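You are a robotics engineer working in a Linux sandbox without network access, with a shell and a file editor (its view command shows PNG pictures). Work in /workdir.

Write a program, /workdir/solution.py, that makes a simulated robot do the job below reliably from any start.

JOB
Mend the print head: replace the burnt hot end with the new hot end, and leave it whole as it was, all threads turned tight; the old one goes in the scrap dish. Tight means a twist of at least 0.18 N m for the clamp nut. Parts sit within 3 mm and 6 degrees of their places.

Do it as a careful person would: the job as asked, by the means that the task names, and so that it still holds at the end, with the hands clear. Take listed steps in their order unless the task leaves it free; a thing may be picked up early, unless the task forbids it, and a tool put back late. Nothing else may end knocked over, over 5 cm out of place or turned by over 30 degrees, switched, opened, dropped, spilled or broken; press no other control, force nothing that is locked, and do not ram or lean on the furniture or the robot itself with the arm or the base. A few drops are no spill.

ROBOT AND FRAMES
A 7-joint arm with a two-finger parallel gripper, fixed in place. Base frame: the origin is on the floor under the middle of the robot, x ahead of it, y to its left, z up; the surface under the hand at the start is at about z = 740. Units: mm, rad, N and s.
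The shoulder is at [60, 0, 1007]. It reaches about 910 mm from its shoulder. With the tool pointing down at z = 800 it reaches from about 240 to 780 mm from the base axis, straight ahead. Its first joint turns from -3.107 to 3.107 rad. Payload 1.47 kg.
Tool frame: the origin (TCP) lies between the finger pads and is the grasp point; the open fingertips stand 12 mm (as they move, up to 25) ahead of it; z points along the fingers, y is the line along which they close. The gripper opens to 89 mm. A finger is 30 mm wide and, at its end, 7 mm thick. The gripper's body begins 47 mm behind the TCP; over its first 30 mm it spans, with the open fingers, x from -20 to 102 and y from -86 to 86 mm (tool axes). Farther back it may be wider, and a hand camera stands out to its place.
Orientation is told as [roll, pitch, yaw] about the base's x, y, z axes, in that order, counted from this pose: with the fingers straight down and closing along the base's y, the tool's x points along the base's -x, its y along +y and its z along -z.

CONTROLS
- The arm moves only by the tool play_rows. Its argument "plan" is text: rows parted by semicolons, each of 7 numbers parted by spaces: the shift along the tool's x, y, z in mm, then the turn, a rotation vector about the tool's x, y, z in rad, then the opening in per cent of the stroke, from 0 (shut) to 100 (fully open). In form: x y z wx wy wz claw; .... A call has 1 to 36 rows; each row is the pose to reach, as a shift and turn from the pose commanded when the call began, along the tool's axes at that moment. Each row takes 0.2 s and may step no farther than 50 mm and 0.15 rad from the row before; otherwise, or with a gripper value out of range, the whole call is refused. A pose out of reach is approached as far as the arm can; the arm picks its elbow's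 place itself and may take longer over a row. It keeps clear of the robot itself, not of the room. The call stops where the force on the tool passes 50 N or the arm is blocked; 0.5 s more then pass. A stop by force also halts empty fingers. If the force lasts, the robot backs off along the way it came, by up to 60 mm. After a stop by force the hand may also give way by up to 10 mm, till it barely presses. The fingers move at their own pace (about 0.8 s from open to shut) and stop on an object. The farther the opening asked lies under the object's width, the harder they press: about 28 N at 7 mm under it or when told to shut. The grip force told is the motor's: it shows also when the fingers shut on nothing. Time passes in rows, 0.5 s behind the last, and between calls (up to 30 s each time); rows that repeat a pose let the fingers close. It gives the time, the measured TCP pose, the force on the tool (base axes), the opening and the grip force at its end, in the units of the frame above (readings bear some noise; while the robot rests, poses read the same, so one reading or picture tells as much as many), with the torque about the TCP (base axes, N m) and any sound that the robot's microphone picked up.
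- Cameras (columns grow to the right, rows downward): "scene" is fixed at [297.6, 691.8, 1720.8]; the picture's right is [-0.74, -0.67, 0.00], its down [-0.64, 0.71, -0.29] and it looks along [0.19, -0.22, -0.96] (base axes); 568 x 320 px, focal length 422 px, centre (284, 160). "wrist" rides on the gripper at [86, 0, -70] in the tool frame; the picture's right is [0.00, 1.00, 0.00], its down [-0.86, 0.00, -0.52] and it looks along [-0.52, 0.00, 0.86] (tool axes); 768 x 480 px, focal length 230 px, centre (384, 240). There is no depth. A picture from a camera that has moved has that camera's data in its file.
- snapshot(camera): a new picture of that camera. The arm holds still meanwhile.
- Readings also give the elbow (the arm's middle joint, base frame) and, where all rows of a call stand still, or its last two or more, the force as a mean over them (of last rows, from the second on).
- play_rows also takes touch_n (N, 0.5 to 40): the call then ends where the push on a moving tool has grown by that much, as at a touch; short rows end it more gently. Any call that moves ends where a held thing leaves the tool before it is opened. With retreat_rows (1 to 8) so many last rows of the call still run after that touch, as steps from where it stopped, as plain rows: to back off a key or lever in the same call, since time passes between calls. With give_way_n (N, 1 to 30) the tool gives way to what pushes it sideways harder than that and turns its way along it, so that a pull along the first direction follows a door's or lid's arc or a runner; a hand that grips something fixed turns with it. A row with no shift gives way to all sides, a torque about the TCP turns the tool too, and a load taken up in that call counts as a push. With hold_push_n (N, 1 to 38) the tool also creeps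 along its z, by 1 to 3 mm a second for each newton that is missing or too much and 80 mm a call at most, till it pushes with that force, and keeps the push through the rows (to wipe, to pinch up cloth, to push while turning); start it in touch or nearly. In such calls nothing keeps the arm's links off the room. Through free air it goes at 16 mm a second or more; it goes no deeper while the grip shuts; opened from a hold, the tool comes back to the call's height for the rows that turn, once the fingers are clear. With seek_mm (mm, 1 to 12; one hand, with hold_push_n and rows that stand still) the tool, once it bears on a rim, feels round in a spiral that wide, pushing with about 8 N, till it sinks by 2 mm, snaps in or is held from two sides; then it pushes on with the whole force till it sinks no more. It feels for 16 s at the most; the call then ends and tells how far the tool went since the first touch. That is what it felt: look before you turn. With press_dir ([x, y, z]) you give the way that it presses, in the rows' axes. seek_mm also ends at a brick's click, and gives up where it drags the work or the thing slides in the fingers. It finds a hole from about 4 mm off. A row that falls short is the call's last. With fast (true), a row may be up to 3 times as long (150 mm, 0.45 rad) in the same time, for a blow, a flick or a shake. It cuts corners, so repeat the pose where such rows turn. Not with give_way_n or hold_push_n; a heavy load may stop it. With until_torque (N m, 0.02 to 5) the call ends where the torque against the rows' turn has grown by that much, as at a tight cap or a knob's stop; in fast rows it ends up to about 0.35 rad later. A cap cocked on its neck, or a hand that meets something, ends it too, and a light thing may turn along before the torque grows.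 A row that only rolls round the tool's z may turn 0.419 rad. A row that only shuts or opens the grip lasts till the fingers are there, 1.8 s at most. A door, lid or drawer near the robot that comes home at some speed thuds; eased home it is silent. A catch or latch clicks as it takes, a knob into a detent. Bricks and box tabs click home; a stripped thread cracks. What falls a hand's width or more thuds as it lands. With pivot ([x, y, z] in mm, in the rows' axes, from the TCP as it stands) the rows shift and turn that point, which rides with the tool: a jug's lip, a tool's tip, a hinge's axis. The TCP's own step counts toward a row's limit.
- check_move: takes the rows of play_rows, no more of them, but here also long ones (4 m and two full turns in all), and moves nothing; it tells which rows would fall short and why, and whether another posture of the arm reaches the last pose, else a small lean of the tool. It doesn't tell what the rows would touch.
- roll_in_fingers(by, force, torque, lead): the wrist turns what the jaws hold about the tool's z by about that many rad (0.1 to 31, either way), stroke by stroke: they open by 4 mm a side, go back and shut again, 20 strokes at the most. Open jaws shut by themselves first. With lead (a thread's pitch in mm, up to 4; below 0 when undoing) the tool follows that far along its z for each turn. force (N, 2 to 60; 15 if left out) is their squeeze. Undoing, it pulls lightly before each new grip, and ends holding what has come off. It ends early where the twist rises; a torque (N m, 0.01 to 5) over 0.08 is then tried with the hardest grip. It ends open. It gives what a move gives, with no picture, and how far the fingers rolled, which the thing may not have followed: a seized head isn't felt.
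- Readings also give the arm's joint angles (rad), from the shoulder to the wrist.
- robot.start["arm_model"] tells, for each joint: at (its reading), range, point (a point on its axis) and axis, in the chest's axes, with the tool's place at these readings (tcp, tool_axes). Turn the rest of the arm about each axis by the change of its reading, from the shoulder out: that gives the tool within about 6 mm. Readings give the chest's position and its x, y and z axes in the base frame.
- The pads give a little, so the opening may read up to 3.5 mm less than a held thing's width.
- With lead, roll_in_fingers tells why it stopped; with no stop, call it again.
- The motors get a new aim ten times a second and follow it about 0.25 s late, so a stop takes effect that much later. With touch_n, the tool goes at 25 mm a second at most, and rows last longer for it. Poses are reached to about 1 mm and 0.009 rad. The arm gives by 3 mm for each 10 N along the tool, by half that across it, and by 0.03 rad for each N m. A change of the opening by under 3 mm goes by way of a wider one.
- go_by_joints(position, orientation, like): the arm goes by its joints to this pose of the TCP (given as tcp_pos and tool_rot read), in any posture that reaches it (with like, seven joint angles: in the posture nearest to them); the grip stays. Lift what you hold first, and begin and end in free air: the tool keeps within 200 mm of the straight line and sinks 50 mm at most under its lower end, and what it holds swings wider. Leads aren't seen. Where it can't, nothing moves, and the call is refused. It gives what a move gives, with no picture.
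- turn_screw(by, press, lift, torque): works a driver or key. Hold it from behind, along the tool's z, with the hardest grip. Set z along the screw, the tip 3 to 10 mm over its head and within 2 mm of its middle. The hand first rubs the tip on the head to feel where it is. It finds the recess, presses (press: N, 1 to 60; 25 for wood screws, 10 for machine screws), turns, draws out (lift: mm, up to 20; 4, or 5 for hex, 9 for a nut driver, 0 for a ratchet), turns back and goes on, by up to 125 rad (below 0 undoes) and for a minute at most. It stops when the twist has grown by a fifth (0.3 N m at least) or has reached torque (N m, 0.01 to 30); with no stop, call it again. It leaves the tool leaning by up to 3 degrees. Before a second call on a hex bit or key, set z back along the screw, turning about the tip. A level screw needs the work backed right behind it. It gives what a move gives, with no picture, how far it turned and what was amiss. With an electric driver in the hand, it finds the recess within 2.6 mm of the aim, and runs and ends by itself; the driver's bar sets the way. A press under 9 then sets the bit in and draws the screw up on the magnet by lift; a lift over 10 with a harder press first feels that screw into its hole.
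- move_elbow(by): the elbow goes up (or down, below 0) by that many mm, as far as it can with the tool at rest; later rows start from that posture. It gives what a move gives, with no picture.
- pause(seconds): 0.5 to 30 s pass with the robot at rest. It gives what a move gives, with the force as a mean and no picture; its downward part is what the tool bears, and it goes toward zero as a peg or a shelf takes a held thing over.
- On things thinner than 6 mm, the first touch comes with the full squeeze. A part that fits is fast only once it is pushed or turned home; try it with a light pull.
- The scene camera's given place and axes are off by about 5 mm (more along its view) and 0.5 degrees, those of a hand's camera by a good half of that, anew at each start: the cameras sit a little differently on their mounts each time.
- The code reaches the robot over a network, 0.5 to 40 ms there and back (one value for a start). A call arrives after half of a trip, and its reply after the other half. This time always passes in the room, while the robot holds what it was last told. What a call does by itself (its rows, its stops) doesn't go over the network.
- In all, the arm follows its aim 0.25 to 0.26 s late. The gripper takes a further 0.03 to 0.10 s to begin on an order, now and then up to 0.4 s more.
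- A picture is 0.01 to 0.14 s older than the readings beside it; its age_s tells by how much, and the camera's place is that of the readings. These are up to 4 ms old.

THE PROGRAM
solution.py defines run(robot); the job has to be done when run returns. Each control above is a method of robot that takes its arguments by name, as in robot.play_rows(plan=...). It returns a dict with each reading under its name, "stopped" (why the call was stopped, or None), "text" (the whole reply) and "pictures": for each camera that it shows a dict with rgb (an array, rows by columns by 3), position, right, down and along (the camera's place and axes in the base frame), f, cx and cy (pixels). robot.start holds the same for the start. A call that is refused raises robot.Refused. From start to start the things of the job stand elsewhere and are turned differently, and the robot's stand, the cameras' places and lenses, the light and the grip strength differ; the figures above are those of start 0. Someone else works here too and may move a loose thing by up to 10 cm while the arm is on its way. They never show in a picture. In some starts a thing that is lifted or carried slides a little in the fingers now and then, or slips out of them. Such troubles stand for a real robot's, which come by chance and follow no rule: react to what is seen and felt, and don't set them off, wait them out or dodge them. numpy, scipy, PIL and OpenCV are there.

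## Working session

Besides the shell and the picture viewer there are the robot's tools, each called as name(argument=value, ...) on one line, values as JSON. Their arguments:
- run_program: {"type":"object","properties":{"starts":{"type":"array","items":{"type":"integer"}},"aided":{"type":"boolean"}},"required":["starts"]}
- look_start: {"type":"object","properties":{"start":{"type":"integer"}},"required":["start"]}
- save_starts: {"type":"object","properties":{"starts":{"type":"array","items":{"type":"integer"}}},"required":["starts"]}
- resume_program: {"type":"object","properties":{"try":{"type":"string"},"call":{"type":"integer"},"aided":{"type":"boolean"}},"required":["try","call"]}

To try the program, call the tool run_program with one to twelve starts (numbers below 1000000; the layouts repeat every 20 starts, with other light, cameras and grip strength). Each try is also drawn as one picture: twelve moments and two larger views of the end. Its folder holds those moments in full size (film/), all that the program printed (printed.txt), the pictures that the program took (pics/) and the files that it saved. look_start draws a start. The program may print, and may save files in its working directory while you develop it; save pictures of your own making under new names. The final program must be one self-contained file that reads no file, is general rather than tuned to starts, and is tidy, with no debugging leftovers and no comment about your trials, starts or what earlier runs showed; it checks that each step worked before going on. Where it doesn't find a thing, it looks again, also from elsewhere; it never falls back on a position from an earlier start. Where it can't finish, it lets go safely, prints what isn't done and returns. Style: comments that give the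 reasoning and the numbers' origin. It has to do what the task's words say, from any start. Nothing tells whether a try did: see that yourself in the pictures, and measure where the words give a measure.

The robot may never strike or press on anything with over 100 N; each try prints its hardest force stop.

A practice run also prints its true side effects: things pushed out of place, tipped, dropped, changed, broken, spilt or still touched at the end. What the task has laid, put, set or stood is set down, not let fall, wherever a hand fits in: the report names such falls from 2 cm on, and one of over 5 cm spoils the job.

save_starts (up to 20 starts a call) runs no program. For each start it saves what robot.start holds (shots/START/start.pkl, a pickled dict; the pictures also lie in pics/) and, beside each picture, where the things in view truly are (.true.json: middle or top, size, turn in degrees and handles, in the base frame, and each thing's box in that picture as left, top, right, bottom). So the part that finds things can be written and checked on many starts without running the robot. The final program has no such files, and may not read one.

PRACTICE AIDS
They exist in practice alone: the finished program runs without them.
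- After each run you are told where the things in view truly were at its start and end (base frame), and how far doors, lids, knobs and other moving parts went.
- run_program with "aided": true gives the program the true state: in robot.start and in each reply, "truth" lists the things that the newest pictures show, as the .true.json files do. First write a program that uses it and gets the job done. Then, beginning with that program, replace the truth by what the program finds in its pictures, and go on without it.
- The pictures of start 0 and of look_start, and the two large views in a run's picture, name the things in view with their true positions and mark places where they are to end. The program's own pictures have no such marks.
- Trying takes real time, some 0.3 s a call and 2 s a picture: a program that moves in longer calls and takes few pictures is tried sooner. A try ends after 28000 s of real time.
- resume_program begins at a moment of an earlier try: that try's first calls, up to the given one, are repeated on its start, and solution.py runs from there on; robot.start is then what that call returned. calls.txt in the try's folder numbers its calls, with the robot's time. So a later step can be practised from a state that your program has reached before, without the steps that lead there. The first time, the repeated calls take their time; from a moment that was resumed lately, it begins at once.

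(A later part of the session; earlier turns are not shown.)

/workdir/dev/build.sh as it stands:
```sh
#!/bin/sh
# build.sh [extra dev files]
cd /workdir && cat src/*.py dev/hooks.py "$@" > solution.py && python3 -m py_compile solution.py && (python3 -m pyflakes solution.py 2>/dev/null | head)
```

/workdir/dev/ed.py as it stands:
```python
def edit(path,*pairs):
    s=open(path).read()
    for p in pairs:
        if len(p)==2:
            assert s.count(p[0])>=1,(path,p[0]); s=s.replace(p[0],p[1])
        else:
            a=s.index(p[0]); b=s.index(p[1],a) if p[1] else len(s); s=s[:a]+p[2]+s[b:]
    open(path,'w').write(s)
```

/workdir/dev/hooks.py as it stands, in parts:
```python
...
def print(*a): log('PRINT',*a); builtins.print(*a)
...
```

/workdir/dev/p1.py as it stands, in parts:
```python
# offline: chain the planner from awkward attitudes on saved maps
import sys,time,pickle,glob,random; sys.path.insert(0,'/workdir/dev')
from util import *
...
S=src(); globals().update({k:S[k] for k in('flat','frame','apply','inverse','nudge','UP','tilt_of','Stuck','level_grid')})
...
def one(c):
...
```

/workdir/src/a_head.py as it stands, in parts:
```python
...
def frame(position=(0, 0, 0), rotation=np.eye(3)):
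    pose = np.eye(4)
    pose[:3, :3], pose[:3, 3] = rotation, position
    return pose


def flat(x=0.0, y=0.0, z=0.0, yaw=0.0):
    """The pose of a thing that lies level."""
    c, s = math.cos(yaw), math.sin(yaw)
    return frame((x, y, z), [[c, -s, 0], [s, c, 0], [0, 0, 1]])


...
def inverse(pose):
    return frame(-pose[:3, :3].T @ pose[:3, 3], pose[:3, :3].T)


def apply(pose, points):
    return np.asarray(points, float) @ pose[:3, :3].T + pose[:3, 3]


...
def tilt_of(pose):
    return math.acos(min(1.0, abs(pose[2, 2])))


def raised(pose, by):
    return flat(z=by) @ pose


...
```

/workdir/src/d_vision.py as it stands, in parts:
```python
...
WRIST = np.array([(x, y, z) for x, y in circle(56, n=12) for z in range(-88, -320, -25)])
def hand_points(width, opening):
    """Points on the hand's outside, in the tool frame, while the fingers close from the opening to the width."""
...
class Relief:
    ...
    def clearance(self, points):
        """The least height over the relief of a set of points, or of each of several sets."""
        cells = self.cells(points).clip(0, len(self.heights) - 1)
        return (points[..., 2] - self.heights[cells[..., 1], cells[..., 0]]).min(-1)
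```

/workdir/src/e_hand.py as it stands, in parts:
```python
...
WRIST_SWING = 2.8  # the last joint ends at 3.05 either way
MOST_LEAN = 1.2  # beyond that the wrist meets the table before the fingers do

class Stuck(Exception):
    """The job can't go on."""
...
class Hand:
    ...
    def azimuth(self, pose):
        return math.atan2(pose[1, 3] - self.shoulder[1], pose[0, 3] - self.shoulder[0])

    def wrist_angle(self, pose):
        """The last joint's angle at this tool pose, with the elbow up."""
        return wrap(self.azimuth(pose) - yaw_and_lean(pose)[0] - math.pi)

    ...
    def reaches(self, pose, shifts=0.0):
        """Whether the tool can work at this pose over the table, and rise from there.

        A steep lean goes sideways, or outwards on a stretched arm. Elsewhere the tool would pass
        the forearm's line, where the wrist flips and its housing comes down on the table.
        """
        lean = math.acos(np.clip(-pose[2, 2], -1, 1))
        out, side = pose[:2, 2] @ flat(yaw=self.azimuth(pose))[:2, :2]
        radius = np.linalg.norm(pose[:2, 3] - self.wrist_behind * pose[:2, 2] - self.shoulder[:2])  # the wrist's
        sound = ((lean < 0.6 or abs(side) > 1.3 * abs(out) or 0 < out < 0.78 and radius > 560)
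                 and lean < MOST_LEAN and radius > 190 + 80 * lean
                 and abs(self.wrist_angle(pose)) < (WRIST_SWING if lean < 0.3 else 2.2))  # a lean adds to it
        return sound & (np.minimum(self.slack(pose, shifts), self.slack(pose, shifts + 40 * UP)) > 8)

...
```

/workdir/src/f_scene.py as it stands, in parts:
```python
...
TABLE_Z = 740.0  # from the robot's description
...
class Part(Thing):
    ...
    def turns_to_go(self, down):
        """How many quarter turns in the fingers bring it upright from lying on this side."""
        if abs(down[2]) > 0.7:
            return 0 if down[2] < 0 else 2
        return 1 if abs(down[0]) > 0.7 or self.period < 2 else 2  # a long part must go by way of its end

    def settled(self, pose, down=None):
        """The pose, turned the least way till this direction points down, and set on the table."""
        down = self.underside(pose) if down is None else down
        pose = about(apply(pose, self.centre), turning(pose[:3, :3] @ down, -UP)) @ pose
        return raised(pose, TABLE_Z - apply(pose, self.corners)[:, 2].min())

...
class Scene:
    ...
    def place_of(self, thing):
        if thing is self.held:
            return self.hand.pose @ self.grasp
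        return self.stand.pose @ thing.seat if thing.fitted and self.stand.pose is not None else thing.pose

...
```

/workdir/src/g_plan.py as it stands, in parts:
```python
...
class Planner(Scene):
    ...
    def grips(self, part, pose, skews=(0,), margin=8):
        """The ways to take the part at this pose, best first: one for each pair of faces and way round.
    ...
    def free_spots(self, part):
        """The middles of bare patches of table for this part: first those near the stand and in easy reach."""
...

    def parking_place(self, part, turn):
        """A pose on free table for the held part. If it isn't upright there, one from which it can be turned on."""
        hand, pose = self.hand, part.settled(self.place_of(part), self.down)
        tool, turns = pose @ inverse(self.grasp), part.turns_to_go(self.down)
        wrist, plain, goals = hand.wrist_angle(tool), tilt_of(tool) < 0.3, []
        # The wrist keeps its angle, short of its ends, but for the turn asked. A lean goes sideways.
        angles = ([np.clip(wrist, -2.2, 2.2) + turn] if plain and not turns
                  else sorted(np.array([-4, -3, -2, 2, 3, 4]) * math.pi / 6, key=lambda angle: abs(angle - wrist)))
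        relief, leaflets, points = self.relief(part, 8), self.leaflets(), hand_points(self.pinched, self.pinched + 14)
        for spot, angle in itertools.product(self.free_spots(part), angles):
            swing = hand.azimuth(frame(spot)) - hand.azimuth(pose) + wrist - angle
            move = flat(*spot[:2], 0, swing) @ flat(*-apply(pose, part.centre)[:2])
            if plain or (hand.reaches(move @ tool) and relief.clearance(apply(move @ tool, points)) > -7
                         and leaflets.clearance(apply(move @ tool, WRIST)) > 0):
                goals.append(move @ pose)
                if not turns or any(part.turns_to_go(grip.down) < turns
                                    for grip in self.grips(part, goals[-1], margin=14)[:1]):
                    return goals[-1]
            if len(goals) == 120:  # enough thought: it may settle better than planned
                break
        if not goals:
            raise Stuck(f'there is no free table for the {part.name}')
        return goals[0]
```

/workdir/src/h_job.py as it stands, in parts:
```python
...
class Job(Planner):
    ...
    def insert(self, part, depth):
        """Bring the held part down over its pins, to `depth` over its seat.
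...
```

```bash
cd /workdir; awk '/SPOIL first nut/{p=1} p' runs/028_start4/log.txt | cut -c1-220 | head -30; echo; for s in 0 1 3; do echo == $s; grep -E "take_hold|set_down|PRINT|SPOILT|put_on" runs/028_start$s/log.txt | awk '/SPOILT first nut/{p=1} p' | cut -c1-170; done
```

```text
[278|366] SPOIL first nut
[290|379]   pic133 first nut [431.95 240.32 740.  ] y-68.0 t0.0 d[ 0.02 -0.07  0.  ] ag 0.96/50  
[300|389]   pic138 first nut [432.55 240.86 740.  ] y-67.8 t0.0 d[-0.23  0.57  0.  ] ag 0.97/29  
[300|389]   -> take_hold first nut False tool [439.3 230.  771.2] lean 23 grasp [ 0.16 -0.57 33.71] down [-0.97 -0.22  0.  ] o 25.8 q [0.  0.4 0.4 2.3 0.4 0.7 1. ]
[300|389] #138 park first nut
[314|409]    #144 play_rows {'touch_n': 3} [286.5, 485.4, 765.9] F [1.4, -0.3, 1.1] o 25.8 q7 -1.691 stopped in row 11: touch
[316|409]   -> set_down True 0.2 lean 67 q [-0.3  1.5  1.2  2.1 -0.2  0.5 -1.7]
[319|412]   pic147 first nut [272.05 514.32 752.93] y41.0 t90.0 d[ 2.08 -9.06 -0.78] ag 0.85/26  
[326|419]   pic150 first nut [272.83 513.48 752.93] y41.6 t90.0 d[ 0.01 -0.04  1.15] ag 0.70/40  
[330|424]   pic154 first nut [270.11 516.53 752.93] y42.6 t90.0 d[-0.04  0.19 -4.09] ag 0.53/40  
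[330|424]   -> take_hold first nut False tool [267.  520.3 771.1] lean 22 grasp [ 2.41 -0.2  18.66] down [0. 0. 1.] o 25.0 q [ 0.8  0.8  0.6  1.6 -0.8  1.3 -0.5]
[330|424] #154 park first nut
[330|425] PRINT Stopped: there is no free table for the first nut. Not done: spoil; on; on; on.
[330|425] #154 park first nut
[330|425] PRINT While setting down: there is no free table for the first nut.
[330|428]    #155 play_rows {'touch_n': 3} [266.9, 520.4, 770.9] F [0.4, 0.3, 0.0] o 25.0 q7 -0.531 stopped in row 2: touch
[336|431] end

== 0
[358|481] SPOILT first nut [256.46 543.36 754.  ] y0.2 t180.0
[358|481] #170 put_on first nut
[385|503]   -> take_hold first nut False tool [258.1 542.3 766.7] lean 0 grasp [ 1.97  0.12 12.7 ] down [0. 0. 1.] o 25.5 q [ 0.8  0.7  0.4  1.8 -0.4  0.8 -0.5]
[426|623]   -> set_down True -0.4 lean 0 q [ 0.5  0.9  0.3  1.3 -0.3  1.  -0.9]
[443|643]   -> take_hold first nut False tool [568.6 423.1 769. ] lean 56 grasp [-5.1  -0.3  19.37] down [0.77 0.64 0.  ] o 25.3 q [ 1.2  1.3 -0.5  0.8 -0.5  1.4  2. ]
[457|666]   -> set_down True 3.0 lean 34 q [0.6 0.4 0.1 2.1 0.4 1.1 0.5]
[491|709]   -> take_hold first nut True tool [306.2 315.3 767.9] lean 0 grasp [-0.25  0.19 27.9 ] down [-0. -0. -1.] o 25.1 q [ 1.   0.2 -0.1  2.5  0.   0.5 -1.6]
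[696|1017] #238 put_on fan
[716|1033]   -> take_hold fan False tool [257.8 572.3 771.7] lean 28 grasp [-0.71 -0.38 25.  ] down [-0.  1. -0.] o 40.1 q [ 1.2  0.6 -0.   1.8  0.8  0.6  1.4]
[722|1038] PRINT Trying again: the fan slipped out of the fingers.
[734|1060] #254 put_on fan
[754|1079]   -> take_hold fan False tool [298.6 561.  771.2] lean 28 grasp [-1.02 -0.18 24.6 ] down [ 1. -0.  0.] o 40.1 q [ 1.2  0.7  0.1  1.7 -0.8  0.8 -1.2]
[766|1094]   -> set_down True -1.3 lean 62 q [ 0.1  1.   0.9  1.9  0.8  0.6 -2.3]
[781|1112]   -> take_hold fan False tool [284.1 569.3 780.6] lean 22 grasp [-14.81   0.2   28.5 ] down [-0. -0. -1.] o 40.0 q [ 1.2  0.9  0.2  1.2 -0.4  1.3 -0.7]
[792|1127]   -> set_down True 0.5 lean 68 q [ 0.3  1.2  0.8  1.5  0.4  1.2 -2.2]
[809|1147]   -> take_hold fan True tool [214.9 533.3 765.8] lean 0 grasp [ 1.16  0.22 25.81] down [-0. -0. -1.] o 40.3 q [ 1.3  0.6  0.   1.9 -0.   0.7  1.6]
[823|1171] #302 put_on cowl
[835|1185]   -> take_hold cowl False tool [320.5 399.2 785.4] lean 51 grasp [ 15.3  -21.15  46.69] down [1. 0. 0.] o 41.4 q [ 0.2  0.9  0.7  1.5  0.1  1.5 -2.4]
[860|1232]   -> set_down True 0.2 lean 39 q [0.7 0.9 0.4 1.2 0.2 1.6 0.8]
[878|1252]   -> take_hold cowl False tool [285.3 465.8 833.1] lean 34 grasp [33.29  0.08 57.86] down [-0. -0. -1.] o 55.5 q [ 0.4  0.3  0.7  2.3  1.   0.2 -1.6]
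[889|1271]   -> set_down True -0.1 lean 56 q [ 0.9  0.6  0.5  2.1 -1.1  1.5 -0.4]
[902|1285]   -> take_hold cowl True tool [333.9 325.9 778.4] lean 0 grasp [-1.15  0.14 38.4 ] down [-0. -0. -1.] o 55.7 q [ 0.5  0.2  0.3  2.4 -0.1  0.5 -1.5]
[920|1315] PRINT The new hot end is in, the head is whole and tight, and the burnt one is in the scrap dish.
== 1
[352|484] SPOILT first nut [ 434.35 -155.81  754.  ] y179.8 t180.0
[352|484] #170 put_on first nut
[362|497]   -> take_hold first nut False tool [ 432.9 -141.3  766.1] lean 68 grasp [-5.83  1.27 17.65] down [-0.08 -1.   -0.  ] o 25.1 q [ 0.2  0.5 -0.   2.4 -1.4  1.2  2
[379|526]   -> set_down True 2.0 lean 22 q [-0.1  0.   0.   2.7 -1.   0.4 -1. ]
[397|545]   -> take_hold first nut False tool [410.6 -96.2 771.2] lean 22 grasp [-17.08   1.42  26.83] down [-0.  0. -1.] o 25.3 q [-0.3  0.2 -0.1  2.4  0.5  0.8  0.6]
[408|559]   -> set_down True 0.6 lean 68 q [-0.1  0.5  0.6  2.6 -1.5  1.4  3. ]
[424|577]   -> take_hold first nut True tool [409.6 -81.  767.9] lean 0 grasp [ 1.22 -0.24 27.9 ] down [-0. -0. -1.] o 25.2 q [ 0.2  0.1 -0.4  2.7  0.1  0.4 -1.6]
[539|761] #232 put_on fan
[551|774]   -> take_hold fan False tool [603.5 151.3 771.2] lean 28 grasp [-0.94  0.1  24.6 ] down [ 0. -1.  0.] o 39.9 q [ 0.5  0.6 -0.1  1.8 -0.6  0.9 -1.1]
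[568|796]   -> set_down True -1.3 lean 62 q [ 0.8  1.2 -0.9  1.6 -0.2  1.2  2.1]
[582|816]   -> take_hold fan False tool [ 584.4 -137.5  781.1] lean 23 grasp [-14.78   0.76  29.1 ] down [ 0.  0. -1.] o 40.1 q [ 0.   0.6 -0.5  1.9  0.8  1.   0.9]
[595|834]   -> set_down True 0.0 lean 67 q [ 0.6  0.4 -0.2  2.6 -1.4  1.1  3. ]
[610|854]   -> take_hold fan True tool [406.9 -86.8 766.5] lean 0 grasp [ 0.04  0.15 26.5 ] down [-0. -0. -1.] o 40.3 q [ 0.3  0.1 -0.6  2.7  0.1  0.4  2.5]
[627|886] #281 put_on cowl
[641|904]   -> take_hold cowl False tool [429.8 193.6 786.3] lean 51 grasp [ 14.54 -20.68  47.5 ] down [ 1. -0.  0.] o 42.0 q [ 0.8  0.6 -0.1  1.9 -0.5  1.4  2.7]
[657|931]   -> set_down True -0.0 lean 39 q [ 0.4  0.3 -0.4  2.1  0.6  1.4  0.5]
[676|955]   -> take_hold cowl False tool [390.8  98.4 833.2] lean 34 grasp [33.29 -0.2  58.12] down [-0. -0. -1.] o 55.5 q [ 1.1 -0.5 -1.1  3.  -0.1 -0.  -0.9]
[687|974]   -> set_down True 0.7 lean 56 q [ 1.   0.6 -0.3  1.9 -0.4  1.5 -0.5]
[700|988]   -> take_hold cowl True tool [415.4 128.1 778.8] lean 0 grasp [ 0.75  0.34 38.8 ] down [-0. -0. -1.] o 55.7 q [ 0.8  0.1 -0.5  2.6  0.1  0.5 -1.2]
[717|1012] PRINT The new hot end is in, the head is whole and tight, and the burnt one is in the scrap dish.
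== 3
[326|441] SPOILT first nut [404.88  34.07 754.  ] y158.0 t180.0
[326|441] #157 put_on first nut
[336|452]   -> take_hold first nut False tool [397.4  49.4 767.3] lean 67 grasp [-5.6  -0.94 21.13] down [-0.76 -0.64 -0.  ] o 25.8 q [ 0.5  0.5  0.3  2.5 -1.3  1.3  3. ]
[351|474]   -> set_down True -0.3 lean 23 q [0.3 0.7 0.1 1.7 0.3 1.  0.8]
[368|493]   -> take_hold first nut False tool [504.8 270.8 771.4] lean 23 grasp [-15.5    0.09  26.4 ] down [-0. -0. -1.] o 25.2 q [ 0.3  0.5  0.3  2.1 -0.9  0.7 -1.2]
[382|512]   -> set_down True 2.4 lean 67 q [-0.3  0.4 -0.3  2.6  1.4  1.3 -3. ]
[394|528]   -> take_hold first nut True tool [404.   35.1 767.8] lean 0 grasp [-0.64  0.08 27.8 ] down [-0. -0. -1.] o 25.3 q [-0.2  0.   0.3  2.7 -0.   0.4 -1.6]
[574|794] #220 put_on fan
[587|808]   -> take_hold fan False tool [ 469.2 -155.7  769.5] lean 23 grasp [-1.17 -0.02 21.61] down [-0.  1. -0.] o 40.1 q [-0.2  0.4 -0.3  2.1  0.5  0.9  0.5]
[598|824]   -> set_down True 2.5 lean 67 q [ 0.4  0.5 -0.2  2.4 -1.4  1.1  2.8]
[613|843]   -> take_hold fan False tool [ 473.6 -165.4  782.2] lean 23 grasp [-14.31  -0.42  30.16] down [ 0.  0. -1.] o 39.9 q [-0.1  0.4 -0.5  2.1  0.6  1.   0.4]
[624|859]   -> set_down True -0.0 lean 67 q [ 0.5  0.5 -0.2  2.5 -1.4  1.1  2.9]
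[658|893]   -> take_hold fan True tool [ 443.6 -113.5  766.2] lean 0 grasp [ 0.43 -0.03 26.2 ] down [-0. -0. -1.] o 40.0 q [-0.2  0.2 -0.   2.5  0.   0.5 -0.6]
[676|932] #277 put_on cowl
[686|946]   -> take_hold cowl False tool [477.2  74.  784.8] lean 50 grasp [16.17 21.89 46.53] down [-1.  0.  0.] o 41.3 q [-0.3  0.3  0.2  2.4  1.2  0.9 -2.6]
[699|969]   -> set_down True -0.3 lean 40 q [ 0.1  0.3  0.5  2.2 -0.9  1.2 -0.7]
[717|988]   -> take_hold cowl False tool [451.9 109.3 834.1] lean 34 grasp [31.85 -0.02 58.45] down [ 0. -0. -1.] o 55.7 q [ 1.4 -0.1 -1.   2.9  0.3 -0.3 -0.4]
[730|1007]   -> set_down True 0.3 lean 56 q [-0.6  0.3  0.4  2.4  1.3  0.9  0.5]
[764|1034]   -> take_hold cowl True tool [487.3 122.6 778.1] lean 0 grasp [-0.56  0.49 38.1 ] down [-0. -0. -1.] o 55.6 q [ 0.3  0.3  0.   2.3  0.   0.6 -1.1]
[780|1063] PRINT The new hot end is in, the head is whole and tight, and the burnt one is in the scrap dish.
```

```bash
cd /workdir; cat > /tmp/e4.py <<'E'
import sys; sys.path.insert(0,'/workdir/dev')
from ed import edit
edit('src/e_hand.py',("MOST_LEAN = 1.2  #","MOST_LEAN = 1.24  #"),
("abs(self.wrist_angle(pose)) < (WRIST_SWING if lean < 0.3 else 2.2))  # a lean adds to it","abs(self.wrist_angle(pose)) + 0.7 * lean < WRIST_SWING)  # a lean adds to the wrist's turn"))
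edit('src/g_plan.py',("    def parking_place(self",None,'''    def parking_place(self, part, turn):
        """A pose on free table for the held part; unless it is upright there, one where it can be turned on."""
        hand, pose = self.hand, part.settled(self.place_of(part), self.down)
        tool, points = pose @ inverse(self.grasp), hand_points(self.pinched, self.pinched + 14)
        tool = raised(tool, max(0, TABLE_Z + 1 - apply(tool, points)[:, 2].min()))
        wrist, plain, turns = hand.wrist_angle(tool), tilt_of(tool) < 0.3, part.turns_to_go(self.down)
        # The wrist keeps its angle, short of its ends, but for the turn asked. A lean goes sideways.
        sideways = np.outer([-1, 1], [1.0, 1.3, 1.6, 1.9]).ravel()
        angles = ([np.clip(wrist, -2.2, 2.2) + turn] if plain and not turns
                  else sideways[np.abs(sideways - wrist).argsort()])
        relief, leaflets, goals = self.relief(part, 8), self.leaflets(), []
        for spot, angle in itertools.product(self.free_spots(part), angles):
            swing = hand.azimuth(frame(spot)) - hand.azimuth(pose) + wrist - angle
            move = flat(*spot[:2], 0, swing) @ flat(*-apply(pose, part.centre)[:2])
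            if plain or (hand.reaches(move @ tool) and relief.clearance(apply(move @ tool, points)) > 0
                         and leaflets.clearance(apply(move @ tool, WRIST)) > 0):
                goals.append(move @ pose)
                if not turns or any(part.turns_to_go(grip.down) < turns
                                    for grip in self.grips(part, goals[-1], margin=14)[:1]):
                    return goals[-1]
            if len(goals) == 160:  # enough thought: it may settle better than planned
                break
        if not goals:
            raise Stuck(f'there is no free table for the {part.name}')
        return goals[0]

'''))
E
python3 /tmp/e4.py; export OMP_NUM_THREADS=1; timeout 560 python3 dev/p1.py fu,nu,ns,ce,he,h 100,104,106,110 2 > /tmp/p1.txt; cut -c1-200 /tmp/p1.txt; cat dev/y4.py
```

```text
    100 fan (0, 0, 1) [40 -28/w-1.6/r699 c2>62/w1.4/r648 T1] [40 -23/w1.3/r659 c1>68/w-1.7/r629 T0] final 3s
    104 fan (0, 0, 1) [40 -28/w-1.1/r638 c2>62/w1.7/r464 T1] [40 -22/w1.6/r461 c2>67/w1.3/r494 T0] final 4s
    106 fan (0, 0, 1) [40 -28/w-0.5/r523 c2>62/w2.0/r437 T1] [40 -22/w1.9/r421 c6>67/w1.9/r434 T0] final 4s
    110 fan (0, 0, 1) [40 -23/w-0.7/r638 c1>68/w1.7/r480 T1] [40 -22/w1.6/r478 c0>68/w1.9/r488 T0] final 4s
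    100 first nut (0, 0, 1) [26 6/w-0.5/r735 c2>6/w-1.9/r614 T2] [26 56/w-1.8/r618 c2>-34/w1.2/r377 T1] [26 -23/w-1.8/r364 c2>67/w-1.6/r647 T0] final 49s
    104 first nut (0, 0, 1) [26 0/w-2.3/r596 c2>0/w-1.3/r638 T2] [26 56/w1.0/r630 c2>-34/w-1.8/r569 T1] [26 -0/w-1.9/r576 c10>-0/w1.0/r493 T1] [26 -22/w-2.1/r484 c2>67/w1.7/r451 T0] final 70s
    106 first nut (0, 0, 1) [26 -0/w2.3/r451 c2>-0/w1.9/r624 T2] [26 67/w1.5/r621 c2>-22/w1.3/r628 T1] [26 -23/w-1.8/r618 c2>67/w1.4/r618 T0] final 5s
    110 first nut (0, 0, 1) [26 67/w1.3/r673 c2>-22/w1.0/r543 T1] [26 51/w1.0/r522 c2>-39/w-1.2/r556 T0] final 4s
    100 first nut (1, 0, 0) [26 -23/w1.1/r494 c2>67/w1.6/r655 T0] final 1s
    104 first nut (1, 0, 0) [26 -23/w-1.3/r578 c2>67/w1.7/r451 T0] final 1s
    106 first nut (1, 0, 0) [26 0/w-2.5/r628 c10>0/w-1.9/r622 T1] [26 -23/w1.2/r628 c2>68/w1.3/r617 T0] final 2s
    110 first nut (1, 0, 0) [26 -0/w0.4/r633 c10>-0/w1.0/r506 T1] [26 -23/w1.0/r513 c2>67/w1.3/r481 T0] final 2s
    100 cowl (1, 0, 0) [56 51/w-0.9/r753 c60>-39/w1.8/r443 T0] final 1s
    104 cowl (1, 0, 0) [56 -28/w1.6/r539 c75>62/w-1.8/r421 T0] final 2s
    106 cowl (1, 0, 0) [56 -34/w-1.7/r409 c74>56/w1.5/r382 T0] final 2s
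    110 cowl (1, 0, 0) [56 34/w-0.1/r630 c38>-56/w-1.2/r399 T0] final 2s
BAD 100 new hot end (1, 0, 0) there is no free table for the new hot end 0s
BAD 104 new hot end (1, 0, 0) there is no free table for the new hot end 1s
    106 new hot end (1, 0, 0) [79 -23/w-1.4/r578 c2>68/w1.6/r512 T0] final 1s
    110 new hot end (1, 0, 0) [79 -22/w-1.0/r575 c-3>68/w1.7/r556 T0] final 1s
    100 new hot end None [79 45/w0.5/r826 c2>45/w-1.6/r443 T0] final 0s
    104 new hot end None [79 6/w-1.4/r718 c2>6/w-0.9/r511 T0] final 1s
    106 new hot end None [79 -6/w-2.5/r735 c2>-6/w-1.7/r531 T0] final 1s
    110 new hot end None [30 28/w-0.5/r809 c2>28/w-1.0/r556 T0] final 1s
# forced slips: the fingers open for a moment, somewhere in the first seconds of a carry
_play=Hand.play
_S=dict(left=None,budget=0)
SLIP_SHARE=1.0
_lift=Job.lift
def _lf(s,part):
    _S['left']=None
    if _S['budget']>0 and random.random()<SLIP_SHARE: _S['left']=random.randint(*SLIP_ROWS.get(part.name if part.fitted else 'loose',(4,18)))
    return _lift(s,part)
SLIP_ROWS={'cowl':(9,24),'clamp bar':(5,22),'loose':(4,22)}
Job.lift=_lf
_att=Job.attempt
def _a(s,*a):
    _S['budget']=1; return _att(s,*a)
Job.attempt=_a
def _p(s,poses,opening=None,**o):
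    j=_J[0]
    if j and j.held and _S['left'] is not None and 'hold_push_n' not in o:
        if _S['left']<len(poses):
            i=_S['left']; _S['left']=None; _S['budget']-=1; asked=s.asked
            ps=list(poses[:i+2]); ps+=[ps[-1]]*(i+5-len(ps))
            ws=[asked]*i+[min(88,j.pinched+10)]*4+[asked]
            log('FORCED SLIP',j.held.name,'at',(inverse(j.stand.pose)@poses[i]@j.grasp)[:3,3],'row',i,'of',len(poses))
            r=_play(s,ps,ws); r['stopped']=r['stopped'] or 'forced'; return r
        _S['left']-=len(poses)
    return _play(s,poses,opening,**o)
Hand.play=_p
_print=print
def print(*a): (log if a[0].startswith('Trying') else _print)(*a)
```

```bash
cd /workdir; cat > /tmp/d2.py <<'E'
import sys; sys.path.insert(0,'/workdir/dev')
import p1; from p1 import *
np.set_printoptions(precision=2,suppress=True,linewidth=200)
P=S['Planner']; pp=P.parking_place
def w(s,part,turn):
    h=s.hand; pose=part.settled(s.place_of(part),s.down); tool=pose@inverse(s.grasp)
    print('w',s.pinched,'down',s.down,'lean now',math.degrees(tilt_of(h.pose)),'then',math.degrees(tilt_of(tool)),tool[:3,:4], 'spots',len(list(s.free_spots(part))))
    return pp(s,part,turn)
P.parking_place=w
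print(one((int(sys.argv[1]),'new hot end',(1,0,0))))
E
export OMP_NUM_THREADS=1; python3 /tmp/d2.py 100; python3 /tmp/d2.py 104
```

```text
w 79 down [-0. -0. -1.] lean now 22.499999999999954 then 67.49999999999999 [[  0.16   0.91   0.37 421.01]
 [  0.35  -0.41   0.84 353.5 ]
 [  0.92   0.    -0.38 757.68]] spots 16
BAD 100 new hot end (1, 0, 0) there is no free table for the new hot end 0s
w 79 down [ 0.  0. -1.] lean now 22.49999999999997 then 67.49999999999999 [[ -0.37   0.25  -0.89 454.39]
 [  0.1    0.97   0.23 527.92]
 [  0.92   0.    -0.38 762.18]] spots 9
BAD 104 new hot end (1, 0, 0) there is no free table for the new hot end 0s
```

```bash
cd /workdir; dev/build.sh dev/y4.py; cat dev/slips.py
```

```text
import re,glob,sys
for d in sorted(glob.glob('/workdir/runs/'+sys.argv[1])):
    L=open(d+'/log.txt').read().split('\n'); out=[]
    for i,l in enumerate(L):
        m=re.search(r'FORCED SLIP (.*) at \[(.*)\]',l)
        if m:
            t='?'
            for k in L[i:i+12]:
                n=re.search(r'best_match '+m[1]+r'.*TRUE \[(.*)\] y.* t(\d+)',k)
                if n: t=n[2]+'@%d'%(float(n[1].split()[2])-740); break
            xyz=','.join(str(round(float(v))) for v in m[2].split())
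            out.append(f'{m[1].split()[-1] if "hot" not in m[1] else "hot"}[{xyz}]:{t}')
        m=re.search(r'Trying again: (.*)',l)
        if m and not any('FORCED' in k for k in L[i-5:i]): out.append('<%d %s>'%(i+1,m[1][:46]))
    print(d.split('/')[-1],' '.join(out))
```

run_program(starts=[0,10,6,4,2,13], aided=true)

```text
start 0: the program ran to its end; ended at 1760 s after 618 calls; force stops 0; side effects: none; picture: runs/029_start0/film.png
truly, at the start (base frame, mm): print head stand middle [444.0, 488.0, 765.0], turned -101.0 degrees; new hot end middle [647.0, 585.0, 747.0], turned -164.0 degrees; clamp bar middle [444.0, 488.0, 780.0], turned -101.0 degrees; cooling fan middle [444.0, 488.0, 785.0], turned -101.0 degrees; fan cowl middle [444.0, 488.0, 779.0], turned -101.0 degrees; burnt hot end middle [434.0, 489.0, 765.0], turned -101.0 degrees; dish top [494.0, 288.0, 744.0], turned -131.0 degrees
truly, at the end (base frame, mm): print head stand middle [442.0, 487.0, 765.0], turned -101.0 degrees; new hot end middle [433.0, 488.0, 765.0], turned -101.0 degrees; clamp bar middle [442.0, 486.0, 780.0], turned -101.0 degrees; cooling fan middle [441.0, 486.0, 785.0], turned 169.0 degrees; fan cowl middle [442.0, 487.0, 779.0], turned 79.0 degrees; burnt hot end middle [495.0, 288.0, 751.0], turned -41.0 degrees; dish top [494.0, 288.0, 744.0], turned -131.0 degrees; scrap dish middle [494.0, 288.0, 754.0], turned -131.0 degrees; print head leaflet middle [656.0, 219.0, 873.0], turned -136.0 degrees; short spacer middle [675.0, 753.0, 745.0], turned -135.0 degrees; short spacer middle [711.0, 718.0, 745.0], turned -135.0 degrees; long spacer middle [746.0, 683.0, 751.0], turned -135.0 degrees; thumb nut middle [785.0, 644.0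, 747.0], turned -135.0 degrees; pillar middle [710.0, 789.0, 757.0], turned -135.0 degrees; pillar middle [746.0, 753.0, 757.0], turned -135.0 degrees
The new hot end is in, the head is whole and tight, and the burnt one is in the scrap dish.

start 10: the program ran to its end; ended at 1331 s after 476 calls; force stops 0; side effects: none; picture: runs/029_start10/film.png
truly, at the start (base frame, mm): print head stand middle [570.0, 192.0, 765.0], turned -73.0 degrees; new hot end middle [768.0, 405.0, 747.0], turned -34.0 degrees; cooling fan middle [570.0, 192.0, 785.0], turned -73.0 degrees; fan cowl middle [570.0, 192.0, 779.0], turned -73.0 degrees; burnt hot end middle [561.0, 189.0, 765.0], turned -73.0 degrees; dish top [724.0, 49.0, 744.0], turned -93.0 degrees; short spacer middle [545.0, 510.0, 745.0], turned -90.0 degrees
truly, at the end (base frame, mm): print head stand middle [569.0, 192.0, 765.0], turned -73.0 degrees; new hot end middle [560.0, 189.0, 765.0], turned -73.0 degrees; clamp bar middle [569.0, 192.0, 780.0], turned -73.0 degrees; cooling fan middle [569.0, 192.0, 785.0], turned -72.0 degrees; fan cowl middle [569.0, 192.0, 779.0], turned -72.0 degrees; burnt hot end middle [727.0, 49.0, 751.0], turned 177.0 degrees; dish top [724.0, 49.0, 744.0], turned -93.0 degrees; scrap dish middle [724.0, 49.0, 754.0], turned -93.0 degrees; print head leaflet middle [905.0, 103.0, 873.0], turned -90.0 degrees; short spacer middle [595.0, 510.0, 745.0], turned -90.0 degrees; short spacer middle [545.0, 510.0, 745.0], turned -90.0 degrees; long spacer middle [645.0, 510.0, 751.0], turned -90.0 degrees; thumb nut middle [700.0, 510.0, 747.0], turned -90.0 degrees; pillar middle [595.0, 560.0, 757.0], turned -90.0 degrees; pillar middle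 [545.0, 560.0, 757.0], turned -90.0 degrees; pillar middle [645.0, 560.0, 757.0], turned -90.0 degrees
The new hot end is in, the head is whole and tight, and the burnt one is in the scrap dish.

start 6: the program ran to its end; ended at 635 s after 190 calls; force stops 0; side effects: none; picture: runs/029_start6/film.png
truly, at the start (base frame, mm): print head stand middle [573.0, 46.0, 765.0], turned -65.0 degrees; new hot end middle [726.0, 319.0, 747.0], turned 171.0 degrees; cooling fan middle [573.0, 46.0, 785.0], turned -65.0 degrees; fan cowl middle [573.0, 46.0, 779.0], turned -65.0 degrees; burnt hot end middle [564.0, 42.0, 765.0], turned -65.0 degrees; dish top [747.0, -16.0, 744.0], turned -103.0 degrees; scrap dish middle [747.0, -16.0, 754.0], turned -103.0 degrees
truly, at the end (base frame, mm): print head stand middle [573.0, 46.0, 765.0], turned -65.0 degrees; new hot end middle [729.0, 309.0, 747.0], turned 158.0 degrees; clamp bar middle [573.0, 46.0, 780.0], turned -64.0 degrees; cooling fan middle [641.0, 100.0, 745.0], turned -51.0 degrees; clamp nut middle [539.0, -48.0, 753.0], turned 113.0 degrees; clamp nut middle [592.0, 6.0, 787.0], turned -65.0 degrees; fan cowl middle [489.0, -1.0, 768.0], turned -68.0 degrees; burnt hot end middle [564.0, 42.0, 765.0], turned -65.0 degrees; dish top [747.0, -16.0, 744.0], turned -103.0 degrees; scrap dish middle [747.0, -16.0, 754.0], turned -103.0 degrees
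Stopped: the first nut is nowhere to be seen. Not done: take off the first nut; take off the second nut; take off the clamp bar; put the burnt hot end into the scrap dish; fit the new hot end; fit the clamp bar; fit the first nut; fit the second nut; fit the fan; fit the cowl.

start 4: the program ran to its end; ended at 1441 s after 525 calls; force stops 0; side effects: none; picture: runs/029_start4/film.png
truly, at the start (base frame, mm): print head stand middle [463.0, 393.0, 765.0], turned -56.0 degrees; new hot end middle [507.0, 563.0, 747.0], turned 129.0 degrees; clamp bar middle [463.0, 393.0, 780.0], turned -56.0 degrees; cooling fan middle [463.0, 393.0, 785.0], turned -56.0 degrees; fan cowl middle [463.0, 393.0, 779.0], turned -56.0 degrees; burnt hot end middle [455.0, 387.0, 765.0], turned -56.0 degrees; dish top [651.0, 273.0, 744.0], turned -70.0 degrees; scrap dish middle [651.0, 273.0, 754.0], turned -70.0 degrees
truly, at the end (base frame, mm): print head stand middle [463.0, 392.0, 765.0], turned -56.0 degrees; new hot end middle [456.0, 387.0, 765.0], turned -56.0 degrees; clamp bar middle [463.0, 392.0, 780.0], turned -57.0 degrees; cooling fan middle [463.0, 393.0, 785.0], turned -146.0 degrees; fan cowl middle [463.0, 392.0, 779.0], turned 124.0 degrees; burnt hot end middle [656.0, 265.0, 751.0], turned 17.0 degrees; dish top [654.0, 273.0, 744.0], turned -72.0 degrees; scrap dish middle [654.0, 273.0, 754.0], turned -72.0 degrees; print head leaflet middle [870.0, 370.0, 873.0], turned -87.0 degrees; long spacer middle [595.0, 760.0, 751.0], turned -90.0 degrees
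The new hot end is in, the head is whole and tight, and the burnt one is in the scrap dish.

start 2: the program ran to its end; ended at 1458 s after 510 calls; force stops 0; side effects: none; picture: runs/029_start2/film.png
truly, at the start (base frame, mm): print head stand middle [602.0, -74.0, 765.0], turned -99.0 degrees; new hot end middle [536.0, 239.0, 747.0], turned 75.0 degrees; clamp bar middle [602.0, -74.0, 780.0], turned -99.0 degrees; cooling fan middle [602.0, -74.0, 785.0], turned -99.0 degrees; fan cowl middle [602.0, -74.0, 779.0], turned -99.0 degrees; burnt hot end middle [593.0, -72.0, 765.0], turned -99.0 degrees; dish top [791.0, -44.0, 744.0], turned -88.0 degrees
truly, at the end (base frame, mm): print head stand middle [602.0, -74.0, 765.0], turned -99.0 degrees; new hot end middle [593.0, -73.0, 765.0], turned -99.0 degrees; clamp bar middle [601.0, -74.0, 780.0], turned -99.0 degrees; cooling fan middle [602.0, -75.0, 785.0], turned -99.0 degrees; fan cowl middle [602.0, -74.0, 779.0], turned -99.0 degrees; burnt hot end middle [780.0, -40.0, 751.0], turned -5.0 degrees; dish top [791.0, -44.0, 744.0], turned -88.0 degrees; scrap dish middle [791.0, -44.0, 754.0], turned -88.0 degrees; print head leaflet middle [970.0, -7.0, 873.0], turned -91.0 degrees
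The new hot end is in, the head is whole and tight, and the burnt one is in the scrap dish.

start 13: the program ran to its end; ended at 2003 s after 726 calls; force stops 0; side effects: none; picture: runs/029_start13/film.png
truly, at the start (base frame, mm): print head stand middle [619.0, 239.0, 765.0], turned -99.0 degrees; new hot end middle [596.0, 408.0, 747.0], turned 73.0 degrees; cooling fan middle [619.0, 239.0, 785.0], turned -99.0 degrees; fan cowl middle [619.0, 239.0, 779.0], turned -99.0 degrees; burnt hot end middle [610.0, 241.0, 765.0], turned -99.0 degrees; dish top [792.0, 119.0, 744.0], turned -76.0 degrees
truly, at the end (base frame, mm): print head stand middle [619.0, 239.0, 765.0], turned -98.0 degrees; new hot end middle [610.0, 241.0, 765.0], turned -98.0 degrees; clamp bar middle [619.0, 240.0, 780.0], turned -99.0 degrees; cooling fan middle [558.0, 100.0, 745.0], turned -126.0 degrees; clamp nut middle [625.0, 283.0, 787.0], turned -166.0 degrees; clamp nut middle [551.0, 279.0, 749.0], turned 95.0 degrees; fan cowl middle [516.0, 232.0, 768.0], turned -94.0 degrees; burnt hot end middle [793.0, 117.0, 751.0], turned 14.0 degrees; dish top [792.0, 119.0, 744.0], turned -76.0 degrees; short spacer middle [595.0, 510.0, 745.0], turned -90.0 degrees; short spacer middle [645.0, 510.0, 745.0], turned -90.0 degrees; long spacer middle [695.0, 510.0, 751.0], turned -90.0 degrees; pillar middle [595.0, 560.0, 757.0], turned -90.0 degrees; scrap dish middle [792.0, 119.0, 754.0], turned -76.0 degrees; pillar middle [645.0, 560.0, 757.0], turned -90.0 degrees; thumb nut middle [750.0, 510.0, 747.0], turned -90.0 degrees
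Stopped: the same step keeps going wrong. Not done: fit the second nut; fit the fan; fit the cowl.
```

```bash
cd /workdir; python3 dev/slips.py '029_*' | cut -c1-900; echo; awk '/take_off first nut/{p=1} p' runs/029_start6/log.txt | cut -c1-200 | sed -n '1,40p'
```

```text
029_start0 cowl[20,-40,62]:180@42 fan[14,-2,62]:0@40 nut[-37,12,67]:0@46 nut[44,0,67]:0@46 bar[6,-13,59]:0@32 hot[26,13,59]:23@23 <113 the fingers did not get round the burnt hot en> hot[-29,103,47]:0@0 bar[90,-193,50]:0@0 nut[-44,0,47]:? nut[-48,-105,34]:180@14 <248 the fan slipped out of the fingers.> fan[68,-12,62]:180@10 cowl[80,-127,105]:180@42
029_start10 cowl[3,-156,34]:0@0 fan[121,-95,34]:0@0 nut[-112,-94,34]:0@0 nut[150,-17,24]:0@0 bar[-185,-48,34]:0@0 hot[52,27,59]:57@30 hot[-141,146,48]:0@0 bar[-54,-13,59]:14@15 nut[-74,-41,55]:0@12 nut[80,-5,59]:180@13 fan[0,0,58]:0@48 cowl[-3,-64,62]:15@7
029_start13 cowl[23,-85,50]:90@27 fan[148,-41,24]:0@0 nut[-44,0,67]:0@46 nut[-20,-55,63]:172@15 <66 something is in the way.> <82 the fingers did not get round the second nut.> <89 the fingers did not get round the second nut.> <95 something is in the way.> <106 something is in the way.> <117 something is in the way.> <128 something is in the way.> bar[108,44,47]:12@12 hot[35,75,59]:27@6 hot[-60,-20,59]:0@18 bar[125,50,35]:6@6 nut[-40,-14,59]:90@52 <268 something is in the way.> <279 something is in the way.> <290 something is in the way.> <301 something is in the way.> <312 something is in the way.> <323 something is in the way.> <334 something is in the way.> <345 something is in the way.> <356 something is in the way.> <367 something is in the way.> <378 something is in the way.> <389 something is in the way.>
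029_start2 cowl[15,-113,34]:0@0 fan[0,0,62]:0@50 <33 the fingers did not get round the fan.> nut[-35,-4,59]:19@42 nut[127,-3,34]:180@14 bar[-86,-7,59]:15@15 <91 the clamp bar slipped out of the fingers.> <94 the arm did not arrive as planned: stopped in > hot[-68,181,39]:0@4 hot[-151,-62,34]:21@5 bar[-72,-5,59]:12@13 nut[85,-54,50]:0@0 nut[88,-9,73]:180@13 fan[0,0,49]:0@40 cowl[0,0,62]:0@19
029_start4 cowl[-4,-57,62]:180@42 fan[54,-42,62]:160@16 nut[-16,-4,59]:0@40 nut[-52,-57,50]:90@13 bar[-129,-31,59]:10@10 hot[118,54,36]:0@0 hot[-92,106,34]:0@0 bar[0,0,52]:0@32 nut[25,-10,59]:23@3 nut[9,-22,59]:0@0 fan[236,-80,43]:0@0 cowl[-3,-126,109]:180@42
029_start6 cowl[9,-43,62]:90@27 fan[-9,97,34]:0@0 nut[79,-66,63]:90@6 <76 the fingers did not get round the first nut.> <86 the fingers did not get round the first nut.>

[100|191] #43 take_off first nut
[122|207]   pic47 stand [572.89  45.98 740.  ] y-64.7 t0.0 d[-0.17 -0.22  0.  ] ag 0.95/174  TRUE [573.   46.  739.5] y-65.0 t0
[122|207]   pic47 first nut [553.92  85.97 780.  ] y-64.6 t0.0 d[-0.27 -0.03  0.  ] ag 0.90/50  TRUE [554.  86. 780.] y-65.0 t0
[126|211]   -> take_hold first nut True tool [554.1  85.  812.8] lean 0 grasp [ 0.81  0.02 32.8 ] down [-0. -0. -1.] o 25.2 q [-0.3  0.4  0.4  2.1 -0.2  0.7 -1.4]
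[126|211] #50 unscrew first nut
[195|317] #61 park first nut
[195|317] FORCED SLIP first nut at [ 79.49 -65.88  63.21] row 11 of 17
[200|324] Trying again: the first nut slipped out of the fingers.
[200|324] #62 look_round first nut
[210|338]   -> spot_stand [572.3  45.7 740. ] y-64.5 t0.0
[210|338]   -> spot_stand None
[210|339]   -> spot_stand [572.66  45.96 740.  ] y-64.5 t0.0
[210|359]   -> best_match first nut None  TRUE [539.01 -48.01 746.  ] y113.0 t90
[210|359]   -> look_round first nut False fitted False [547.46 -68.53 803.26] y-56.0 t0.1 stand [572.31  45.89 740.  ] y-64.5 t0.0
[242|383]   -> best_match first nut None  TRUE [539.01 -48.01 746.  ] y113.0 t90
[247|389]   -> best_match first nut None  TRUE [539.01 -48.01 746.  ] y113.0 t90
[252|396]   -> best_match first nut None  TRUE [539.01 -48.01 746.  ] y113.0 t90
[257|402]   -> best_match first nut [636.57  87.48 740.  ] y0.0 t0.0 (0.68, 50) TRUE [592.   6. 780.] y-65.0 t0
[257|402] #78 look_round first nut
[270|416]   -> spot_stand [584.05  22.64 740.  ] y-64.5 t0.0
[270|417]   -> spot_stand [572.44  45.86 740.  ] y-64.3 t0.0
[270|417]   -> spot_stand [572.95  46.05 740.  ] y-64.5 t0.0
[270|436]   -> best_match first nut None  TRUE [592.   6. 780.] y-65.0 t0
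[270|436]   -> look_round first nut False fitted False [636.57  87.48 740.  ] y0.0 t0.0 stand [572.86  45.95 740.  ] y-64.4 t0.0
[298|457]   -> best_match first nut [723.09 315.01 752.95] y110.3 t90.0 (0.7083333333333334, 24) TRUE [594.43  -0.56 787.  ] y-65.0 t0
[298|457] #88 look_round first nut
[312|490]   -> best_match first nut [561.7  103.63 819.5 ] y-68.3 t157.9 (0.5909090909090909, 44) TRUE [589.37   5.81 793.48] y-65.0 t0
[312|490]   -> look_round first nut True fitted False [561.7  103.63 819.5 ] y-68.3 t157.9 stand [572.9   45.76 740.  ] y-64.4 t0.0
[312|490] #95 take_off first nut
[338|507]   pic99 first nut [561.7  103.63 819.5 ] y-68.3 t157.9 d[0. 0. 0.] ag 0.00/28 REJECTED TRUE [589.37   5.81 793.48] y-65.0 t0
[338|507] #99 look_round first nut
[352|540]   -> best_match first nut None  TRUE [589.37   5.81 793.48] y-65.0 t0
[352|540]   -> look_round first nut False fitted False [561.7  103.63 819.5 ] y-68.3 t157.9 stand [572.6  46.1 740. ] y-64.5 t0.0
[375|553]   -> best_match first nut None  TRUE [589.37   5.81 793.48] y-65.0 t0
[380|558]   -> best_match first nut None  TRUE [589.37   5.81 793.48] y-65.0 t0
[385|564]   -> best_match first nut None  TRUE [589.37   5.81 793.48] y-65.0 t0
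[390|569]   -> best_match first nut None  TRUE [589.37   5.81 793.48] y-65.0 t0
[394|574]   -> best_match first nut [719.99 314.92 752.95] y109.8 t90.0 (0.75, 24) TRUE [594.37  -0.59 787.  ] y-65.0 t0
[394|574] #116 look_round first nut
[407|608]   -> best_match first nut [563.68  99.71 817.38] y88.3 t164.2 (0.5365853658536586, 41) TRUE [590.77   4.54 793.73] y-65.0 t0
```

```bash
cd /workdir; awk '/put_on second nut/{p=1} p' runs/029_start13/log.txt | grep -v "  pic" | cut -c1-230 | sed -n '1,46p'
```

```text
[1398|1704] #496 put_on second nut
[1401|1707]    #498 play_rows {'touch_n': 4.0} [558.7, 281.3, 818.8] F [0.1, 0.8, 0.0] o 36.7 q7 0.119 stopped in row 9: touch
[1403|1707] Trying again: something is in the way.
[1403|1707] #498 look_round stand
[1416|1716]   -> look_round stand True fitted False [618.59 239.52 740.  ] y-98.4 t0.0 stand [618.59 239.52 740.  ] y-98.4 t0.0
[1416|1716] #504 look_round scrap dish
[1426|1726]   -> best_match scrap dish [792.05 119.04 740.  ] y103.8 t0.0 (0.7280701754385965, 342) TRUE [792. 119. 740.] y-76.0 t0
[1426|1726]   -> look_round scrap dish True fitted False [792.05 119.04 740.  ] y103.8 t0.0 stand [618.87 239.08 740.  ] y-98.3 t0.0
[1426|1726] #510 look_round second nut
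[1437|1747]   -> best_match second nut [551.48 278.57 756.43] y-2.2 t170.5 (0.8043478260869565, 92) TRUE [552.16 278.98 755.9 ] y94.0 t172
[1437|1747]   -> look_round second nut True fitted False [551.48 278.57 756.43] y-2.2 t170.5 stand [618.31 239.37 740.  ] y-98.4 t0.0
[1437|1747] #516 put_on second nut
[1451|1755]    #518 play_rows {'touch_n': 4.0} [549.0, 283.9, 821.1] F [-0.9, 0.1, 0.4] o 37.1 q7 -1.637 stopped in row 16: touch
[1455|1755] Trying again: something is in the way.
[1455|1755] #518 look_round stand
[1465|1764]   -> look_round stand True fitted False [618.71 239.36 740.  ] y-98.5 t0.0 stand [618.71 239.36 740.  ] y-98.5 t0.0
[1465|1764] #524 look_round scrap dish
[1475|1773]   -> best_match scrap dish [792.3 119.1 740. ] y104.0 t0.0 (0.7368421052631579, 342) TRUE [792. 119. 740.] y-76.0 t0
[1475|1773]   -> look_round scrap dish True fitted False [792.3 119.1 740. ] y104.0 t0.0 stand [618.88 238.97 740.  ] y-98.2 t0.0
[1475|1773] #530 look_round second nut
[1486|1794]   -> best_match second nut [551.55 278.76 755.89] y0.0 t171.7 (0.7956989247311828, 93) TRUE [552.   279.1  755.93] y94.0 t172
[1486|1794]   -> look_round second nut True fitted False [551.55 278.76 755.89] y0.0 t171.7 stand [618.32 239.5  740.  ] y-98.5 t0.0
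[1486|1794] #536 put_on second nut
[1508|1811]    #539 play_rows {'touch_n': 4.0} [548.7, 284.3, 821.5] F [0.2, -0.4, 1.7] o 37.0 q7 -1.7 stopped in row 16: touch
[1512|1811] Trying again: something is in the way.
[1512|1811] #539 look_round stand
[1522|1822]   -> look_round stand True fitted False [618.71 239.33 740.  ] y-98.4 t0.0 stand [618.71 239.33 740.  ] y-98.4 t0.0
[1522|1822] #545 look_round scrap dish
[1532|1833]   -> best_match scrap dish [792.12 119.64 740.  ] y103.8 t0.0 (0.7777777777777778, 342) TRUE [792. 119. 740.] y-76.0 t0
[1532|1833]   -> look_round scrap dish True fitted False [792.12 119.64 740.  ] y103.8 t0.0 stand [618.83 238.96 740.  ] y-98.3 t0.0
[1532|1833] #551 look_round second nut
[1543|1857]   -> best_match second nut [551.29 278.74 756.56] y-2.3 t171.4 (0.782608695652174, 92) TRUE [552.03 278.84 755.92] y94.0 t172
[1543|1857]   -> look_round second nut True fitted False [551.29 278.74 756.56] y-2.3 t171.4 stand [618.17 239.46 740.  ] y-98.5 t0.0
[1543|1857] #557 put_on second nut
[1565|1873]    #560 play_rows {'touch_n': 4.0} [549.6, 285.0, 821.1] F [-0.3, -0.3, 1.6] o 37.7 q7 -1.473 stopped in row 16: touch
[1569|1873] Trying again: something is in the way.
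[1569|1873] #560 look_round stand
[1579|1885]   -> look_round stand True fitted False [618.58 239.37 740.  ] y-98.4 t0.0 stand [618.58 239.37 740.  ] y-98.4 t0.0
[1579|1885] #566 look_round scrap dish
[1589|1899]   -> best_match scrap dish [792.19 118.88 740.  ] y104.2 t0.0 (0.7309941520467836, 342) TRUE [792. 119. 740.] y-76.0 t0
[1589|1899]   -> look_round scrap dish True fitted False [792.19 118.88 740.  ] y104.2 t0.0 stand [618.98 238.9  740.  ] y-98.3 t0.0
[1589|1899] #572 look_round second nut
[1600|1926]   -> best_match second nut [551.11 279.26 754.87] y-8.2 t168.2 (0.7692307692307693, 91) TRUE [551.99 280.03 755.85] y94.0 t172
[1600|1926]   -> look_round second nut True fitted False [551.11 279.26 754.87] y-8.2 t168.2 stand [618.21 239.55 740.  ] y-98.5 t0.0
[1600|1926] #578 put_on second nut
[1617|1940]    #580 play_rows {'touch_n': 4.0} [559.5, 285.5, 816.0] F [-0.4, 0.0, 0.8] o 36.8 q7 0.916 stopped in row 17: touch
```

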